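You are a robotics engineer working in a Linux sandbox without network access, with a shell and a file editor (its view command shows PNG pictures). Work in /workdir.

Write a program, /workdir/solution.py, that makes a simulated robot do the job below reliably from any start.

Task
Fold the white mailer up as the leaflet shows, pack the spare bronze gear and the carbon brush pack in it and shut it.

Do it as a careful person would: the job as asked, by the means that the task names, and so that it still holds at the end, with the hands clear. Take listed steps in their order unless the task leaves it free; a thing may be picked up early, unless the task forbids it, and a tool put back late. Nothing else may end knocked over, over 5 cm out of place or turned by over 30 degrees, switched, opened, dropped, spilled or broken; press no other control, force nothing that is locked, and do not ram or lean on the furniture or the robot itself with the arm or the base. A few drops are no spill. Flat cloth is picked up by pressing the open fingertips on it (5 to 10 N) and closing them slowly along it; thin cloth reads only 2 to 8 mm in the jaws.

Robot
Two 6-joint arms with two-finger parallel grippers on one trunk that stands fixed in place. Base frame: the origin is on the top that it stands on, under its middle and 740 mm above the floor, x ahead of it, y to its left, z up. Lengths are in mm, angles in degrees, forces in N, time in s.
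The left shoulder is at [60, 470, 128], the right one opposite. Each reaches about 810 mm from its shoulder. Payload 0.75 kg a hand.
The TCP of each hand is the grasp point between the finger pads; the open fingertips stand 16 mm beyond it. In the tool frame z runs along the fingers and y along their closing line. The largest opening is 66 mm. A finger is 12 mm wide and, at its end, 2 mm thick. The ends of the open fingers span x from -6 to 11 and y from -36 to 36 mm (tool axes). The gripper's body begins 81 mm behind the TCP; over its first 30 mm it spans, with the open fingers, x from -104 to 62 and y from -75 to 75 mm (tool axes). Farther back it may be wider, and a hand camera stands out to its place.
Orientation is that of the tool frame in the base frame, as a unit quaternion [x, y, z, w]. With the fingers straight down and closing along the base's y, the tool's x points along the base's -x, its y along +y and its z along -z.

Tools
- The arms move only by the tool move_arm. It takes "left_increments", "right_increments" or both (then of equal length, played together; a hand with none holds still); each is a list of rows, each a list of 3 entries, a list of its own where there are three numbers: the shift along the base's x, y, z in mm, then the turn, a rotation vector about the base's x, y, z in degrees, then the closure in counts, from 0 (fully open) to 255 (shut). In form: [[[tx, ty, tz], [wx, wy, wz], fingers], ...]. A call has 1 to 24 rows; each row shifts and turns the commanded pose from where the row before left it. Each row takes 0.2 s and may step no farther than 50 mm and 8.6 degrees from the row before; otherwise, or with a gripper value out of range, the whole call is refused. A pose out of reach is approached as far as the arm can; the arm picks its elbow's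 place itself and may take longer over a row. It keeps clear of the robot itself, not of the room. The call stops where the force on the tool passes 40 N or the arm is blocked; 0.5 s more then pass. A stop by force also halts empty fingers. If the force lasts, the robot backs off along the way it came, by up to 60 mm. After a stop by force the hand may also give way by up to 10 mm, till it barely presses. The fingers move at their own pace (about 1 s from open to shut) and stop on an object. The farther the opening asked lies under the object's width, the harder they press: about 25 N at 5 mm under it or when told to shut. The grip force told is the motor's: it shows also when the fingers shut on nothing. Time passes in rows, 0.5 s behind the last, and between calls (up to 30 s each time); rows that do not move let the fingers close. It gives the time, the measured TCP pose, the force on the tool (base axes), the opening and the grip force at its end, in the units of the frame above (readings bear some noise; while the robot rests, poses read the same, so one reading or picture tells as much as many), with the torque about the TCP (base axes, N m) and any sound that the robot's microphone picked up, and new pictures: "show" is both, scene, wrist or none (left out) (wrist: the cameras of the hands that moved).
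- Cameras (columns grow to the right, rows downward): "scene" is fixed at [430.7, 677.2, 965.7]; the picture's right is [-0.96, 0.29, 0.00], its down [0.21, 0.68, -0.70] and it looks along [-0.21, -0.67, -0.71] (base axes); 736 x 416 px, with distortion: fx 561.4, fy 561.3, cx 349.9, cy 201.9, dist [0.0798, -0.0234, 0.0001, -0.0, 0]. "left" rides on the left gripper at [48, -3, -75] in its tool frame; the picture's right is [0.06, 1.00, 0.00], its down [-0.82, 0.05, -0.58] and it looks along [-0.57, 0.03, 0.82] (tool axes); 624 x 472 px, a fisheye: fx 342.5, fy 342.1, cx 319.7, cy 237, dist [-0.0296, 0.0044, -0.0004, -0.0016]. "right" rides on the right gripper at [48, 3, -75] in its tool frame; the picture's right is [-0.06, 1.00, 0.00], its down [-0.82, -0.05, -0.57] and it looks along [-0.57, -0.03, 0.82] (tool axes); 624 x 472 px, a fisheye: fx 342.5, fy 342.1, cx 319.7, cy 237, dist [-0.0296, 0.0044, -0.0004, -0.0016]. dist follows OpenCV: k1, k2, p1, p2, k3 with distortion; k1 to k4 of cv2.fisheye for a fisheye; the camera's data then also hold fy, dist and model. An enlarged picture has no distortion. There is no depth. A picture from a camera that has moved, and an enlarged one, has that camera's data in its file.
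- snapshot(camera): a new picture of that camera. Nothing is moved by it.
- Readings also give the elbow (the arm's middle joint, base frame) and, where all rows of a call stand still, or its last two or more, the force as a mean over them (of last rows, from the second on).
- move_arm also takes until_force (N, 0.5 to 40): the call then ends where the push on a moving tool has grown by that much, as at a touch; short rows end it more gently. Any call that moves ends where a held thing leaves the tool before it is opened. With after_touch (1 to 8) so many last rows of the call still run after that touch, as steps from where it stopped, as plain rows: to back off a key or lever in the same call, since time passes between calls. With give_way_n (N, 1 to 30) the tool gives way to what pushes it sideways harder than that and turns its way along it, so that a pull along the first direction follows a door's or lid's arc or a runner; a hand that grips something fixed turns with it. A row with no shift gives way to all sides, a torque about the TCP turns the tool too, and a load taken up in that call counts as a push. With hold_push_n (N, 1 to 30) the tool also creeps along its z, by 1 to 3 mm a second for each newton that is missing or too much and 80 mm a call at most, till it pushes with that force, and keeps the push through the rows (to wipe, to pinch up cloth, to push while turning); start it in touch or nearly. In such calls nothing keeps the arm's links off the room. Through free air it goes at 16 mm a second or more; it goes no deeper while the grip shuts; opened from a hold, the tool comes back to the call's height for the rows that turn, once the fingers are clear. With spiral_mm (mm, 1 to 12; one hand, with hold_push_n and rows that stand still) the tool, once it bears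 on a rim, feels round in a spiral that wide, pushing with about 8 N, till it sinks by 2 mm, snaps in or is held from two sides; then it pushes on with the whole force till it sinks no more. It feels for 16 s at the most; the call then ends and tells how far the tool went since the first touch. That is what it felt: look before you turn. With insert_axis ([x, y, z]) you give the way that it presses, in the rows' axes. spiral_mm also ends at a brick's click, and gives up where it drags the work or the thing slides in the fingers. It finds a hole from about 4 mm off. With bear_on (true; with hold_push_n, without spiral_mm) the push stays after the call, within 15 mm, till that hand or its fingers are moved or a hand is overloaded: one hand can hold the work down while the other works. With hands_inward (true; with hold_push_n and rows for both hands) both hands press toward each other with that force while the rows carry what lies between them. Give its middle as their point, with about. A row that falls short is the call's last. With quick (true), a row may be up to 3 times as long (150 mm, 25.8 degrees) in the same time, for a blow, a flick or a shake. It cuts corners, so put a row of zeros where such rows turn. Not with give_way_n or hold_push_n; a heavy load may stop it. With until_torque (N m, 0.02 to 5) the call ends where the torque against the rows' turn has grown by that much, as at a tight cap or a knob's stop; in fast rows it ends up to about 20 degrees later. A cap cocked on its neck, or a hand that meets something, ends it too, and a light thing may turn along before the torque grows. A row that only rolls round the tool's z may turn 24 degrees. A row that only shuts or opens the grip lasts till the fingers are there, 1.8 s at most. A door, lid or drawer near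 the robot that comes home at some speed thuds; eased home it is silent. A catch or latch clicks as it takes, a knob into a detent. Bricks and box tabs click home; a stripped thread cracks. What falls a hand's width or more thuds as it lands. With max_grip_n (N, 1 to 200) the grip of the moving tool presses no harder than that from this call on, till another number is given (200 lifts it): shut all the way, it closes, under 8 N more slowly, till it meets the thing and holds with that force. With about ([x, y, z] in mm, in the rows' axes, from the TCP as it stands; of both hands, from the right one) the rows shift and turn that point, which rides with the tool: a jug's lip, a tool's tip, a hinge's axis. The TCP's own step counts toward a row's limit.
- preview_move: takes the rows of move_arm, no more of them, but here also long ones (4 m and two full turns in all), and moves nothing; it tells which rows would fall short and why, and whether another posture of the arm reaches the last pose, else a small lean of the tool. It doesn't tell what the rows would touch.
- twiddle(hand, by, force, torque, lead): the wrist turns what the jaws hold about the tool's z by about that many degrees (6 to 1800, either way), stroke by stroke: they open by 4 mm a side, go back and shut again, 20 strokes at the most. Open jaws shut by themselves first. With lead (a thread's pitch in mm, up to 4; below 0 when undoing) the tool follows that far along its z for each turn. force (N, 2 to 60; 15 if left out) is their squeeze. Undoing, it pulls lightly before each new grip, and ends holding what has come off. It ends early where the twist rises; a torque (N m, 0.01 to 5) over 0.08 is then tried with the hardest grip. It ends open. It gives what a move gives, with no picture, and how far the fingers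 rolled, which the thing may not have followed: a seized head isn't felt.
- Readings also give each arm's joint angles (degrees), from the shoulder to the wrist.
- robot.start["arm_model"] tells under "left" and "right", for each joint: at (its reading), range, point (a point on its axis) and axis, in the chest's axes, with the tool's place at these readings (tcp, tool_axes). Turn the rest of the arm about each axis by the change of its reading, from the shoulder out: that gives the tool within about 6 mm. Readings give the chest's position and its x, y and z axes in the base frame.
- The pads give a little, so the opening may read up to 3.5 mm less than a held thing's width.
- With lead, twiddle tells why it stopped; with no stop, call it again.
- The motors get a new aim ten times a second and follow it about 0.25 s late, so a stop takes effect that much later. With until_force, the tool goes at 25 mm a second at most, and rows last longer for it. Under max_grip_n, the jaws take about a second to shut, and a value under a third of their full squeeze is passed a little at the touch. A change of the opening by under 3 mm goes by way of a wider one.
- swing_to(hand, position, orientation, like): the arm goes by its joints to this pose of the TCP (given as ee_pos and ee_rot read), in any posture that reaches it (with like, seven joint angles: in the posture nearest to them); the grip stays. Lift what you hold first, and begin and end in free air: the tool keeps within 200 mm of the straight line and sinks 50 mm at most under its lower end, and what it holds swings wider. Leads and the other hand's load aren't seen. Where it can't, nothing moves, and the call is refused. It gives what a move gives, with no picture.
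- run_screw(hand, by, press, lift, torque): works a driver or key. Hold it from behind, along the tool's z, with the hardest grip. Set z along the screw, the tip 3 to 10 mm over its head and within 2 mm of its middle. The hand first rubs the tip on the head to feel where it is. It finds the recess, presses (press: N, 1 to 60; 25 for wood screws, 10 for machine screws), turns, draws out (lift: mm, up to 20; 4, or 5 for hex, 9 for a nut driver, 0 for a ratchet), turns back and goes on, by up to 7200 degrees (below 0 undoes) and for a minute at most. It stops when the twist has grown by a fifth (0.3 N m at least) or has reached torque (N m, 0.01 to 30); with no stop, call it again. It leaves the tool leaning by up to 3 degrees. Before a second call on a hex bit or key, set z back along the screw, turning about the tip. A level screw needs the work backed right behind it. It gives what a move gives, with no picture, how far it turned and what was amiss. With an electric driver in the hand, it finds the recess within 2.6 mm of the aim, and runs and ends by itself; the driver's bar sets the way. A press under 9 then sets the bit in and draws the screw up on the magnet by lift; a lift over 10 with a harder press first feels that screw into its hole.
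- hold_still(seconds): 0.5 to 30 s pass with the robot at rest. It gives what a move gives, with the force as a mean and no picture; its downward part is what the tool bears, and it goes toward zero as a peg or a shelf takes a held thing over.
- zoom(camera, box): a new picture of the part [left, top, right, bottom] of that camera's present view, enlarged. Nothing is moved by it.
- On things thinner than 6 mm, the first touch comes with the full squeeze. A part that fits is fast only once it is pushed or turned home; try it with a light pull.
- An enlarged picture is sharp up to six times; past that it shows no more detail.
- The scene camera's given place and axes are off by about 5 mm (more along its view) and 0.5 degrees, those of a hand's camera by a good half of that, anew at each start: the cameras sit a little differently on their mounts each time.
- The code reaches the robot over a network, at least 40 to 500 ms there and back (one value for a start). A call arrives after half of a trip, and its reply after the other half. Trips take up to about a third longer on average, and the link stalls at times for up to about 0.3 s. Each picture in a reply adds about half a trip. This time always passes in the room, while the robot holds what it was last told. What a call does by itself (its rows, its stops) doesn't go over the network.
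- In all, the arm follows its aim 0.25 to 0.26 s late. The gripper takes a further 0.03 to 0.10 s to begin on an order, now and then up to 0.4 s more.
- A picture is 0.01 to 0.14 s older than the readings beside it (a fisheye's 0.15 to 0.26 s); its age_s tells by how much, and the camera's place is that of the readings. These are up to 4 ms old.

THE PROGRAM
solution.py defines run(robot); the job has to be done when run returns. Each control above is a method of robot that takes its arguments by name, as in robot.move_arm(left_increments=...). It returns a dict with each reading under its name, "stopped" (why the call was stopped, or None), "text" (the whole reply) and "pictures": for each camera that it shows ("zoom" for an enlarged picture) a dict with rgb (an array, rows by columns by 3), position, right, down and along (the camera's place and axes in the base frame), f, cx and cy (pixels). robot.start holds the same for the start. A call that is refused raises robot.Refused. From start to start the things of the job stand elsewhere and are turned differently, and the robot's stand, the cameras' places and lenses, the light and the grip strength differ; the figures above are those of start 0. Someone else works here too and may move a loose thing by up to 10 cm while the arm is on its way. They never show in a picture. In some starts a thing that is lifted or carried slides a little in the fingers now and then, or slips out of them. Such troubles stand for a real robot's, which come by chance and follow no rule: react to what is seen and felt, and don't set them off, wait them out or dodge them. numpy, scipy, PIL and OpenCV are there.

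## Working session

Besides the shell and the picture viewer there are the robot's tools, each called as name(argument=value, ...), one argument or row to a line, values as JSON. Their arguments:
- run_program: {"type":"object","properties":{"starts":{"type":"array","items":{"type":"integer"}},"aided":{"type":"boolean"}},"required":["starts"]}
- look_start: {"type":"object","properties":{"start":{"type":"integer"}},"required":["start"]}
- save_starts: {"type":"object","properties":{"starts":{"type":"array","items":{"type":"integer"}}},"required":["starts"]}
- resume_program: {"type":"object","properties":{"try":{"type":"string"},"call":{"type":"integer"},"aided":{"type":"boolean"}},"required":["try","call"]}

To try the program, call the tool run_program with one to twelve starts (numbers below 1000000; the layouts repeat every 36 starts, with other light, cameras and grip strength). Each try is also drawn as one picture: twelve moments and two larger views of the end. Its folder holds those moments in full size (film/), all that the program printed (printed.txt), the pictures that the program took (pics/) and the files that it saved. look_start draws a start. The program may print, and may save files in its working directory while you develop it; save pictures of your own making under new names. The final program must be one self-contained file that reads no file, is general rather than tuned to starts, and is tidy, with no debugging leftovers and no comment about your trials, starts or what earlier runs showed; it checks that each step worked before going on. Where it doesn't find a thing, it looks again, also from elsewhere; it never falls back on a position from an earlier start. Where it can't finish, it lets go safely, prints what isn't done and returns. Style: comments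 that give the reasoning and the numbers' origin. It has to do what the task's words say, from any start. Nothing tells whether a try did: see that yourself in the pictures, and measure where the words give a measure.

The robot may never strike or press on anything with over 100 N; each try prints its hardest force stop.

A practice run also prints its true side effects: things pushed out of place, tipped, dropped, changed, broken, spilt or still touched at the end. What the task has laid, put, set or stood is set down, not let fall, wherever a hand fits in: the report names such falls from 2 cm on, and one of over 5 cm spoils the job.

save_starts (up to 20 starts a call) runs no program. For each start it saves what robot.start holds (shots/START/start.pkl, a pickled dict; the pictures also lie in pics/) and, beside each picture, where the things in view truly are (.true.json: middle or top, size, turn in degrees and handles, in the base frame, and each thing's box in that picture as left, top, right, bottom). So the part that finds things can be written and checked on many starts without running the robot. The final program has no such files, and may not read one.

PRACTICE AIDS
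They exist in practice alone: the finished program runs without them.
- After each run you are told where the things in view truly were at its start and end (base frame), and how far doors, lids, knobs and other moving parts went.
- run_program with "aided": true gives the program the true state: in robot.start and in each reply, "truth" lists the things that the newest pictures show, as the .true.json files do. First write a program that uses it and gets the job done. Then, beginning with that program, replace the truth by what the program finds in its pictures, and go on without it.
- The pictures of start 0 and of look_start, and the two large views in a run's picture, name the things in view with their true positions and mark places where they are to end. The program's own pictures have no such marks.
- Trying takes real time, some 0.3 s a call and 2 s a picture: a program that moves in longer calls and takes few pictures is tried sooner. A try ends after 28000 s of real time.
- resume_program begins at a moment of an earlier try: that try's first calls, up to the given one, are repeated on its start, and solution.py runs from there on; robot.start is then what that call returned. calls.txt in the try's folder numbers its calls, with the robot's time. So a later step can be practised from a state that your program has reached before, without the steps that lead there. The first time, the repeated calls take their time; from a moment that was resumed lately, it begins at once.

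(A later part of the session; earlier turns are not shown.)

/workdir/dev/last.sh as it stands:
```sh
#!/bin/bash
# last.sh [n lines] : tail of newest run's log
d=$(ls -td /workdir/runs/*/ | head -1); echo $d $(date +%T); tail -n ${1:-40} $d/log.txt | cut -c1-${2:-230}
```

```bash
cd /workdir && dev/last.sh 92 150 | grep -v "| $" ; ls runs/062_start32/pics | tail -6
```

```text
/workdir/runs/062_start32/ 15:51:50
#131 246s/6 L[ 60.8 -13.2  40.8] e[-1.2  1.8  0.8] F[-1  0 -8] | M(218,5,2) y91 t0 front=76 fe-=88 back=80 fe+=-15 be+=-8 w+=-1
#132 249s/9 L[170.3  -0.1  80.1] e[ 0.3 -0.1  0.1] F[-7 -6 -3] R[-170.4  -10.6   70.9] e[-0.4 -0.6  0.9] F[ 6 -5 -3] | be-=80 w-=9
#135 254s/16 R[-117.6   -2.8    5.3] e[-2.6  0.2 -0.5] F[-3  3 19] w53.8 | M(218,4,2) y91 t0
#138 262s/33 L[48.1 37.6 13.7] e[-4.3  9.4  0.2] F[9 4 2] | M(217,4,2) y91 t0 back=70 be+=166
#139 265s/38 L[139.   24.   44.9] e[-0.6 -1.4  0.1] F[-8 -5 -6] | be+=85
#142 275s/55 L[ 49.3 -45.4  14.7] e[ 1.4 -9.1  1.3] F[9 8 3] | M(218,4,2) y91 t0 front=63 fe+=172
#143 277s/60 L[139.3 -26.1  47.9] e[-0.3  0.4  1.4] F[-7 -7 -6] | fe+=88
#144 279s/62 R[-114.4   -4.7   31.3] e[ 0.6 -1.7  1.3] F[ 0  0 -7] w54.1 | M(218,5,2) y91 t0
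== checkpoint e call 148
#151 292s/82 L[57.4 -0.4 13.4] e[-4.6 -0.4 10.4] F[ 4  2 32] | M(219,4,2) y91 t0 front=64 fe+=92 be+=88
== checkpoint s call 151
   strain 4.647467812468176
#158 301s/98 R[-171.1  -21.2   13.5] e[-4.9 -1.2 -2.4] F[-4  0 -8] | o-=2 fe+=93 be+=89
#159 303s/104 R[-139.   -19.5   55.9] e[ 2.4  0.5 -2.9] F[-11   4   0] | M(219,5,2) y91 t0 o-=9 t-=26 i-=22 fe+=95 be+=90
#160 306s/108 R[-178.1  -20.7   23.1] e[ 0.7 -0.7  0.5] F[0 0 5] | o-=-1 t-=8 i-=7
#164 311s/119 R[-159.6  -19.5   44.7] e[0.  0.5 0.4] F[ 1 -3 -6] | M(219,6,2) y91 t0 o-=6 t-=13 i-=11
#165 313s/123 R[-147.7  -19.9   29.3] e[-1.2  0.1 -1.3] F[-1 -1  4] w24.0 | M(220,6,2) y91 t0 o-=12 t-=18 i-=15
#166 314s/125 R[-153.5  -20.2   25.5] e[ 0.6 -0.2 -0.5] F[ 5 -2  0] w14.1 | M(220,6,2) y91 t1 t-=16 i-=14 fe+=96 o+=1
#167 315s/127 R[-153.   -20.2   25.5] e[ 1.1 -0.2 -0.4] F[ 5 -3  0] w1.9 | M(219,6,2) y91 t1 o-=10 t-=21 i-=22
#168 318s/133 R[-73.8 -19.9  77.1] e[-0.9  0.1 -1.3] F[-14   7  -1] w1.9 | M(220,6,2) y91 t0 fe-=94 o-=92 t-=9 back=71 be-=95 i-=6
== checkpoint g call 168
#169 320s/137 R[-118.   -20.    58.3] e[ 4.1  0.  -1.5] F[ 1 -3  6] w1.9 | front=63 fe-=88 o-=43 t-=42 be-=86 i-=30
#170 321s/139 R[-116.3  -20.1   56.6] e[ 4.8 -0.1 -2.9] F[-18   2   6] w1.9 | o-=42 t-=58 i-=20
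#171 321s/140 R[-114.2  -19.9   54.7] e[ 6.   0.1 -4.9] F[-21   3   9] w1.9 | t-=76 i-=6
   r -2.7
#172 322s/142 R[-112.4  -20.1   54.1] e[ 7.7 -0.1 -5.5] F[-15  -1  11] w2.2 | t-=90 back=72 i-=-8
   r -4.1
#173 323s/145 R[-111.3  -20.    53.3] e[ 8.8 -0.  -6.3] F[-18  -2  15] w2.2 | front=62 t-=98 i-=-15 fe+=97 be+=89
   r -5.3
#174 324s/146 R[-110.4  -19.9   52.8] e[ 9.7  0.1 -6.8] F[-18  -3  15] w2.6 | t-=102 back=73 i-=-17
   r -6.2
#175 325s/148 R[-103.7  -13.2   47.5] e[ 16.4   6.8 -12.1] F[-12  -4   8] w1.9 | M(214,21,2) y91 t0 o-=32 t-=94 back=80 i-=-5 fe+=116 be+=101
   r -13.9
== checkpoint h call 175
#176 327s/153 R[-109.8  -12.3   56.8] e[ 7.8  7.7 -4.3] F[24 -5 -8] w1.9 | M(213,21,3) y91 t1 o-=34 t-=53 i-=19 o+=2
#177 329s/158 R[-100.1  -19.4  111.5] e[ 0.4  0.6 -1.9] F[-11   5  -2] w62.4 | M(213,21,2) y91 t0 o-=39 t-=50 i-=3 o+=1
== checkpoint a call 177
#178 331s/161 L[62.6 -0.6 15.6] e[-1.1 -1.3  0.6] F[-1  1 -7] | M(217,14,2) y89 t0 back=73 fe+=96 be+=88
#179 333s/163 L[134.9  -0.8  65.2] e[-0.1 -0.8  0.2] F[-8 -5 -4] | fe+=88 be+=85
#181 340s/172 L[61.4  1.7 43.6] e[ 1.8  1.7 -2.1] F[ 2  1 20] w15.4 | M(219,15,2) y91 t0 front=74 back=79 fe+=89 lid=-3 w+=-8
== checkpoint r call 182
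#184 344s/181 R[-96.2 -20.4  58.1] e[ 1.2 -0.4  0.7] F[-8  5  2] w49.3 | o-=61 t-=78 i-=6
#185 346s/184 R[-64.1 -20.7  56.6] e[ 1.  -0.7  0.5] F[-9  7  1] w47.4 | o-=84 t-=76 be-=88
#186 347s/187 R[-60.4 -21.   50.1] e[ 4.  -1.   5.9] F[-7  4  4] w42.6 | fe-=100 o-=88 t-=70 be-=89 i-=40
#187 348s/189 R[-63.  -20.5  35.5] e[ 3.3 -0.5  3.7] F[-8  4  2] w37.8 | fe-=89 i-=72
== checkpoint o call 187
#188 350s/192 R[-66.1 -19.2  22.3] e[5.  0.8 5.3] F[-6  4  3] w28.2 | t-=66 i-=98
== checkpoint p call 188
#189 350s/194 R[-68.7 -16.4  20.2] e[8.8 3.6 7.2] F[20 -6 -2] w16.3 | M(218,14,2) y90 t0 fe-=90 o-=90 t-=64 i-=109 fe+=87 w+=-9
#190 352s/196 R[-69.6 -15.8  19.9] e[10.4  4.2  7.9] F[19 -5  0] w10.9 | M(217,14,2) y90 t0 i-=114 be+=84
== checkpoint b call 191
207_right.json
207_right.png
229_zoom.json
229_zoom.png
238_zoom.json
238_zoom.png
```

```bash
cd /workdir && ls && wc -l src/*.py && cat dev/e24.py
```

```text
dev
geo.py
pics
runs
sheet.py
shots
solution.py
src
start0
   87 src/10_geometry.py
   76 src/20_mailer.py
  140 src/30_arm.py
  254 src/40_tracker.py
  159 src/50_rig.py
  157 src/60_moves.py
  183 src/70_walls.py
   77 src/75_hems.py
 1133 total
@guarded
def run(robot):
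    rig = restore(robot, '/workdir/runs/060_start32/ck_s.pkl'); tr = rig.tracker
    lift(rig, 40, 'left')
    rig.move(left=Aim((170, 0, 80), leaning('left', 30, 0, 60)), right=Aim((-170, -10, 70), leaning('right', 25, 0, 45)))
    hold_far_end(rig, 'right')
    tr.expect(2, front=76, back=80)
    fold_ear(rig, 'left', 'back'); fold_ear(rig, 'left', 'front')
    lift(rig, 30, 'right')
    rig.move(right=[Aim((-170, -10, 70), leaning('right', 25, 0, 45), OPEN), lower_finger((-207, -20, 50), leaning('right', 15, 0, 90))],
             left=Aim((150, 0, 80), leaning('left', 25, 0, 0), OPEN))
    rig.look('left'); see(rig, 'zoom', w=110); checkpoint(rig, 'e')
    L = leaning('left', 33, 0, 90)
    rig.move(left=[Aim((115, 0, 70), L, SHUT), Aim((80, 0, 32), L)])
    hold_down(rig, 'left', (62, 0), L, 15); checkpoint(rig, 's')
    hem = Hem(rig, 'right'); hem.grasp(); hem.break_top(); checkpoint(rig, 'a')
    lift(rig, 15, 'left'); rig.move(left=[Aim((85, 0, 40), L), Aim((135, 0, 65), L)])
    brace_walls(rig, 'left'); see(rig, 'zoom', w=110); checkpoint(rig, 'r')
    if A('left wall top') < 35: return
    hem.roll(); see(rig, 'zoom', w=110); checkpoint(rig, 'b')
```

```bash
cd /workdir && cat src/50_rig.py src/60_moves.py
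```

```text
# ---------------------------------------------------------------- moving
OPEN, SHUT = 0, 255


class Trouble(Exception):
    """A step can't be done or didn't work."""


class Aim:
    """A point of a hand's path: fingertips' middle, tool axes, closure (None: as before), push (N)."""

    def __init__(self, tip, R, grip=None, force=(0, 0, 0)):
        self.tip, self.R, self.grip, self.force = np.array(tip, float), R, grip, np.array(force, float)

    def moved(self, M, origin):
        return Aim(origin + M @ self.tip, M @ self.R, self.grip, M @ self.force)

    def toward(self, other, t):
        return Aim(self.tip + t * (other.tip - self.tip), exp_rot(t * log_rot(other.R @ self.R.T)) @ self.R,
                   other.grip, self.force + t * (other.force - self.force))


class Rig:
    """Moves the hands along paths given in the mailer's frame, and takes pictures into the tracker."""
    carrying = settled = False

    def __init__(self, robot):
        self.robot, self.reply = robot, robot.start
        self.arms = {hand: Arm(robot.start, hand) for hand in HANDS}
        self.tracker = Tracker(self.arms)
        self.goal = {hand: Aim(*arm.pose(), OPEN) for hand, arm in self.arms.items()}     # base frame

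    def call(self, tool, **arguments):
        self.reply = getattr(self.robot, tool)(**arguments)
        self.settled = tool != 'move_arm'
        if 'left_ee_pos' in self.reply:
            for arm in self.arms.values():
                arm.read(self.reply)
        debug_call(self, tool)  # DEV
        return self.reply

    def local(self, hand):
        """Where a hand truly is, in the mailer's frame."""
        (M, origin), (tip, R) = self.tracker.frame(), self.arms[hand].pose()
        return M.T @ (tip - origin), M.T @ R

    def move(self, step=30.0, touch=(), frame=None, options=None, **paths):
        """left, right: an Aim or a list of them, passed together. step is the longest shift of a row.

        touch names the hands that may end up pressing on something without having been told to push.
        """
        M, origin = frame or self.tracker.frame()
        paths = {hand: path if isinstance(path, list) else [path] for hand, path in paths.items()}
        plan, at = {hand: [] for hand in paths}, {hand: self.goal[hand] for hand in paths}
        count = max(map(len, paths.values()))
        for i in range(count):
            ends, rows = {}, 1.0
            for hand, path in paths.items():
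                end = ends[hand] = path[min(i, len(path) - 1)].moved(M, origin)
                end.grip = at[hand].grip if end.grip is None else end.grip
                rows = max(rows, np.linalg.norm(end.tip - at[hand].tip) / step,
                           np.linalg.norm(end.force - at[hand].force) / 4,
                           np.degrees(np.linalg.norm(log_rot(end.R @ at[hand].R.T))) / min(7.0, 0.7 * step))
            rows = int(np.ceil(rows - 1e-6))
            shares = list(np.arange(1, rows + 1) / rows)
            if i == count - 1 and step > 12 and rows > 1:
                shares[-1:] = [1 - 0.3 / rows, 1.0]                 # ease out, or the joints overshoot
            for hand in paths:
                plan[hand] += [at[hand].toward(ends[hand], t) for t in shares]
            at = ends
        for hand, steps in plan.items():
            arm = self.arms[hand]
            q = arm.aim
            for i, aim in enumerate(steps):
                q = arm.solve(aim.tip, aim.R, q)
                if q is None:
                    raise Trouble(f'the {hand} hand cannot reach {np.round(aim.tip)}')
                steps[i] = (q + arm.give(q, aim.force), aim.grip)
        return self.play(plan, at, touch, options)

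    def swing(self, wrist=1, **aims):
        """Go by the joints through free air: this gets past the straight wrist, where poses don't tell the way."""
        M, origin = self.tracker.frame()
        aims = {hand: aim.moved(M, origin) for hand, aim in aims.items()}
        ends, rows = {}, 1
        for hand, aim in aims.items():
            arm = self.arms[hand]
            aim.grip = arm.grip if aim.grip is None else aim.grip
            ends[hand] = arm.posture(aim.tip, aim.R, wrist)
            if ends[hand] is None:
                raise Trouble(f'the {hand} hand cannot reach {np.round(aim.tip)}')
            way = [arm.forward(arm.aim + t * (ends[hand] - arm.aim)) for t in np.linspace(0, 1, 11)]
            for a, b in zip(way, way[1:]):
                rows = max(rows, np.linalg.norm(b[0] - a[0]) / 4, np.degrees(np.linalg.norm(log_rot(b[1] @ a[1].T))) / .75)
            rows = max(rows, np.degrees(np.abs(ends[hand] - arm.aim).max()) / 10)
        rows = int(np.ceil(rows))
        shares = [*np.arange(1, rows) / rows, 1 - .3 / rows, 1]
        plan = {hand: [(self.arms[hand].aim + t * (q - self.arms[hand].aim), aims[hand].grip) for t in shares]
                for hand, q in ends.items()}
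        return self.play(plan, aims)

    def play(self, plan, ends, touch=(), options=None):
        """Send joint paths as rows. False if the robot stopped on the way."""
        first, stops, count = 0, 0, len(next(iter(plan.values())))
        while first < count:
            rows = {hand + '_increments': [self.arms[hand].row(*s) for s in steps[first:first + 24]]
                    for hand, steps in plan.items()}
            reply = self.call('move_arm', **rows, **(options or {}))
            why = reply['stopped'] or ''
            if 'held thing' in why and not self.carrying:
                # Card that gives way between the jaws looks like a lost load to the robot: go on from that row.
                first += int(re.search(r'stopped in row (\d+)', reply['text']).group(1))
                for hand in plan:
                    self.arms[hand].restart(hanging=True)
                stops += 1
                first = min(first, count - 1) if stops < 4 else first
            elif why or any('out of reach' in key for key in reply):
                for hand, arm in self.arms.items():     # a stop sets the commands to where the hands are
                    if hand in plan or 'force' in why:
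                        arm.restart(hanging='force' not in why)
                        self.goal[hand] = Aim(*arm.pose(), arm.grip)
                debug_move(self, plan)  # DEV
                return False
            else:
                first += 24
        for hand in plan:
            self.goal[hand] = ends[hand]
            if hand not in touch and not ends[hand].force.any():
                self.arms[hand].trim(0.6)
        debug_move(self, plan)  # DEV
        return True

    def grip(self, hand, closure, newton=200, rows=1):
        """Move the jaws alone; returns the opening."""
        self.arms[hand].grip = self.goal[hand].grip = closure
        self.call('move_arm', max_grip_n=newton, **{hand + '_increments': [[[0] * 3, [0] * 3, closure]] * rows})
        debug_move(self, [hand])  # DEV
        return self.arms[hand].width

    def ease(self, hand):
        """Stop pressing without moving: the command goes to where the joints stand."""
        arm = self.arms[hand]
        arm.aim, arm.side = arm.q.copy(), np.zeros(6)
        self.goal[hand] = Aim(*arm.pose(), arm.grip)
        self.call('move_arm', **{hand + '_increments': [arm.row(arm.q, arm.grip)]})
        debug_move(self, [hand])  # DEV

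    def picture(self, source):
        if not self.settled:
            self.call('hold_still', seconds=0.7)        # right after a move, pictures lag behind the readings
        cam = Camera(self.call('snapshot', camera=source)['pictures'][source])
        if source != 'scene':
            cam.q = self.arms[source].q.copy()
        return cam

    def look(self, *sources, share=0.6):
        return [self.tracker.update(self.picture(source), source, share) for source in sources]


# ---------------------------------------------------------------- ways to handle card
def flat(point, z=0.0):
    return np.array([point[0], point[1], z], float)


SIDE = {'left': 1, 'right': -1}             # the end of the mailer (sign of u) that each hand works at
SIGN = {'left': '+', 'right': '-'}
OTHER = {'left': 'right', 'right': 'left'}
BASE = np.eye(3), np.zeros(3)


def compass(degrees):
    return np.array([cosd(degrees), sind(degrees), 0.0])


def pointing(back, camera):
    """Tool axes with the wrist in the direction back from the fingertips, and the hand's camera on that side."""
    return tool_axes(-unit(back), np.cross(-unit(back), camera))


def leaning(hand, lean, toward, camera):
    """Tool axes by compass directions: 0 is outward at the hand's own end of the mailer, 90 is toward the lid."""
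    mirror = np.array([SIDE[hand], 1, 1])
    return pointing(mirror * (sind(lean) * compass(toward) + cosd(lean) * EZ), mirror * compass(camera))


def closure(opening):
    return 255 * (1 - opening / 66)


def on_panel(name, point, **angles):
    """Where a point of the flat blank lies at these crease angles."""
    R, t = panel_poses(angles)[name]
    return R @ np.asarray(point, float) + t


def finger_offset(R, opening=66.0):
    """From the fingertips' middle to the lowest point of the lower fingertip's pad."""
    return -opening / 2 * np.sign(R[2, 1]) * R[:, 1] - 5.5 * np.clip(R[2, 0] / .15, -1, 1) * R[:, 0]


def lower_finger(point, R, force=(0, 0, 0)):
    """The aim that puts the lower of the open fingertips at a point."""
    return Aim(np.asarray(point, float) - finger_offset(R), R, OPEN, force)


def pressing(point, R, newton, grip=SHUT):
    """The aims that bring the fingertips down on card that lies on the table: over it, near it, pressing."""
    low = CARD + 5 * abs(R[2, 0])           # a tilted fingertip meets the card with its corner
    return [Aim(flat(point, low + up), R, grip, -force * EZ) for up, force in ((15, 0), (2, 0), (0, newton))]


def hold_down(rig, hand, point, R, newton=10.0, grip=SHUT):
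    over, *down = pressing(point, R, newton, grip)
    rig.move(**{hand: over})
    rig.move(step=5, **{hand: down})


def lift(rig, height, *hands):
    """Take the load off these hands, then raise their fingertips straight up to this height."""
    goals = {hand: rig.goal[hand] for hand in hands}
    rig.move(frame=BASE, **{hand: [Aim(g.tip + EZ, g.R), Aim(flat(g.tip, max(height, g.tip[2] + 2)), g.R)]
                            for hand, g in goals.items()})


def bending(angle):
    """The springy part of a first bend (degrees); the rest of it stays in the crease."""
    return min(angle, 6.3 + 0.45 * angle)


class Flap:
    """A flap that lies on the table, and the fingertip's places about its crease."""

    def __init__(self, name, edge, inward, radius, stiffness):
        self.name, self.edge, self.inward = name, flat(edge), flat(inward)
        self.radius, self.stiffness = radius, stiffness         # mm from the crease; N mm per degree
        self.crease = self.edge + radius * self.inward

    def gap(self, rig, hand):
        """Look how high the edge stands. The creases behind the flap's own may have taken some of the bend."""
        parent = PANELS[self.name][0]
        for _ in range(2):
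            rig.tracker.expect(12, **{self.name: 16})
            if parent != 'floor':
                rig.tracker.expect(4 if parent.startswith('top') else 1.5, **{parent: 2})
            rig.tracker.may_have_slid(1.5, .5)
            if rig.look(hand)[0]:
                return on_panel(self.name, self.edge, **rig.tracker.angles())[2]
        return 0.0

    def point(self, angle, past):
        """A point at this angle about the crease, so many mm past the flap's edge."""
        return self.crease + (self.radius - past) * (sind(angle) * EZ - cosd(angle) * self.inward)

    def path(self, R, *places):
        return [lower_finger(self.point(angle, past), R) for angle, past in places]

    def sweep(self, R, *places, strut=0.0):
        """The same with the push that the crease asks for, and one of strut newtons toward the crease."""
        return [lower_finger(self.point(a, past), R, self.stiffness * bending(a) / (self.radius - past)
                             * (cosd(a) * EZ + sind(a) * self.inward)
                             + strut * (cosd(a) * self.inward - sind(a) * EZ)) for a, past in places]


def lag(rig, hand):
    """How far a hand stays behind its goal, in the mailer's frame."""
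    return rig.tracker.frame()[0].T @ (rig.goal[hand].tip - rig.arms[hand].pose()[0])


def catch_edge(rig, hand, flap, R, out):
    """Bring the outer of the open fingers to bear on a flat flap's cut edge, and lift that edge a little.

    The fingertip is set on the table and strained toward the edge. As the load comes off, it slides up to the edge.
    """
    rig.move(**{hand: lower_finger(flap.point(0, -out) + 8 * EZ, R)})
    arm, inward = rig.arms[hand], rig.tracker.frame()[0] @ flap.inward
    strain = 2.2 * (arm.pose(arm.q + arm.give(arm.q, inward))[0] - arm.pose()[0]) @ inward     # mm for 2.2 N
    log('   strain', strain)  # DEV
    flap.crease[2] = 0
    rig.move(step=4, touch=[hand], **{hand: [lower_finger(flap.point(0, -out) + z * EZ, R) for z in (3, 1, -1.5)]})
    flap.crease[2] = np.clip((rig.local(hand)[0] + finger_offset(R))[2], -1, 2.5)
    rig.move(step=8, touch=[hand], **{hand: [lower_finger(flap.point(0, past) - EZ, R) for past in (-out, 0, 4)]})
    rig.move(step=8, touch=[hand], **{hand: [lower_finger(flap.point(0, max(4, strain)) + z * EZ, R)
                                             for z in (-.6, -.3, 0, .5, 1.5, 4, 7)]})
    return lag(rig, hand) @ flap.inward > 0.5 * max(4, strain)


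def get_under(rig, hand, flap, steep, shallow):
    """Get the outer of the open fingers under a flat flap; it ends there, with the flap at about 30 degrees.

    The fingertip, set on the table, bears on the cut edge, and friction takes the edge up with it. The crease
    keeps some of that bend, so the next pass finds a gap, and the edge lies on the finger's pad.
    """
    beside = lower_finger(flap.point(0, -8) + 14 * EZ, steep)
    rig.move(**{hand: beside})
    rig.tracker.may_have_slid(1.5, .5)
    rig.look(hand)
    for out in (3, 4, 2, 5, 3, 4):
        if catch_edge(rig, hand, flap, steep, out):
            arc = flap.sweep(steep, (7, 0), strut=4) + flap.sweep(steep, *[(a, 0) for a in range(12, 62, 7)], strut=7)
            rig.move(step=8, touch=[hand], **{hand: arc})
            rig.move(step=14, **{hand: flap.path(steep, (50, -12), (25, -12)) + [beside]})
        else:
            rig.move(**{hand: beside})
        if flap.gap(rig, hand) > 8:
            break
    else:
        raise Trouble('a flap could not be lifted off the table')
    rig.move(step=14, **{hand: flap.path(shallow, (5, -9))})
    rig.move(step=7, touch=[hand], **{hand: flap.path(shallow, (4, 0), (5, 7)) + flap.sweep(shallow, (14, 8), (24, 8), (32, 8))})


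def by_finger(point, R, opening, toward):
    """The aim that puts one fingertip at a point: the one that lies toward that direction."""
    return Aim(point - opening / 2 * R[:, 1] * np.sign(R[:, 1] @ toward), R, closure(opening))
```

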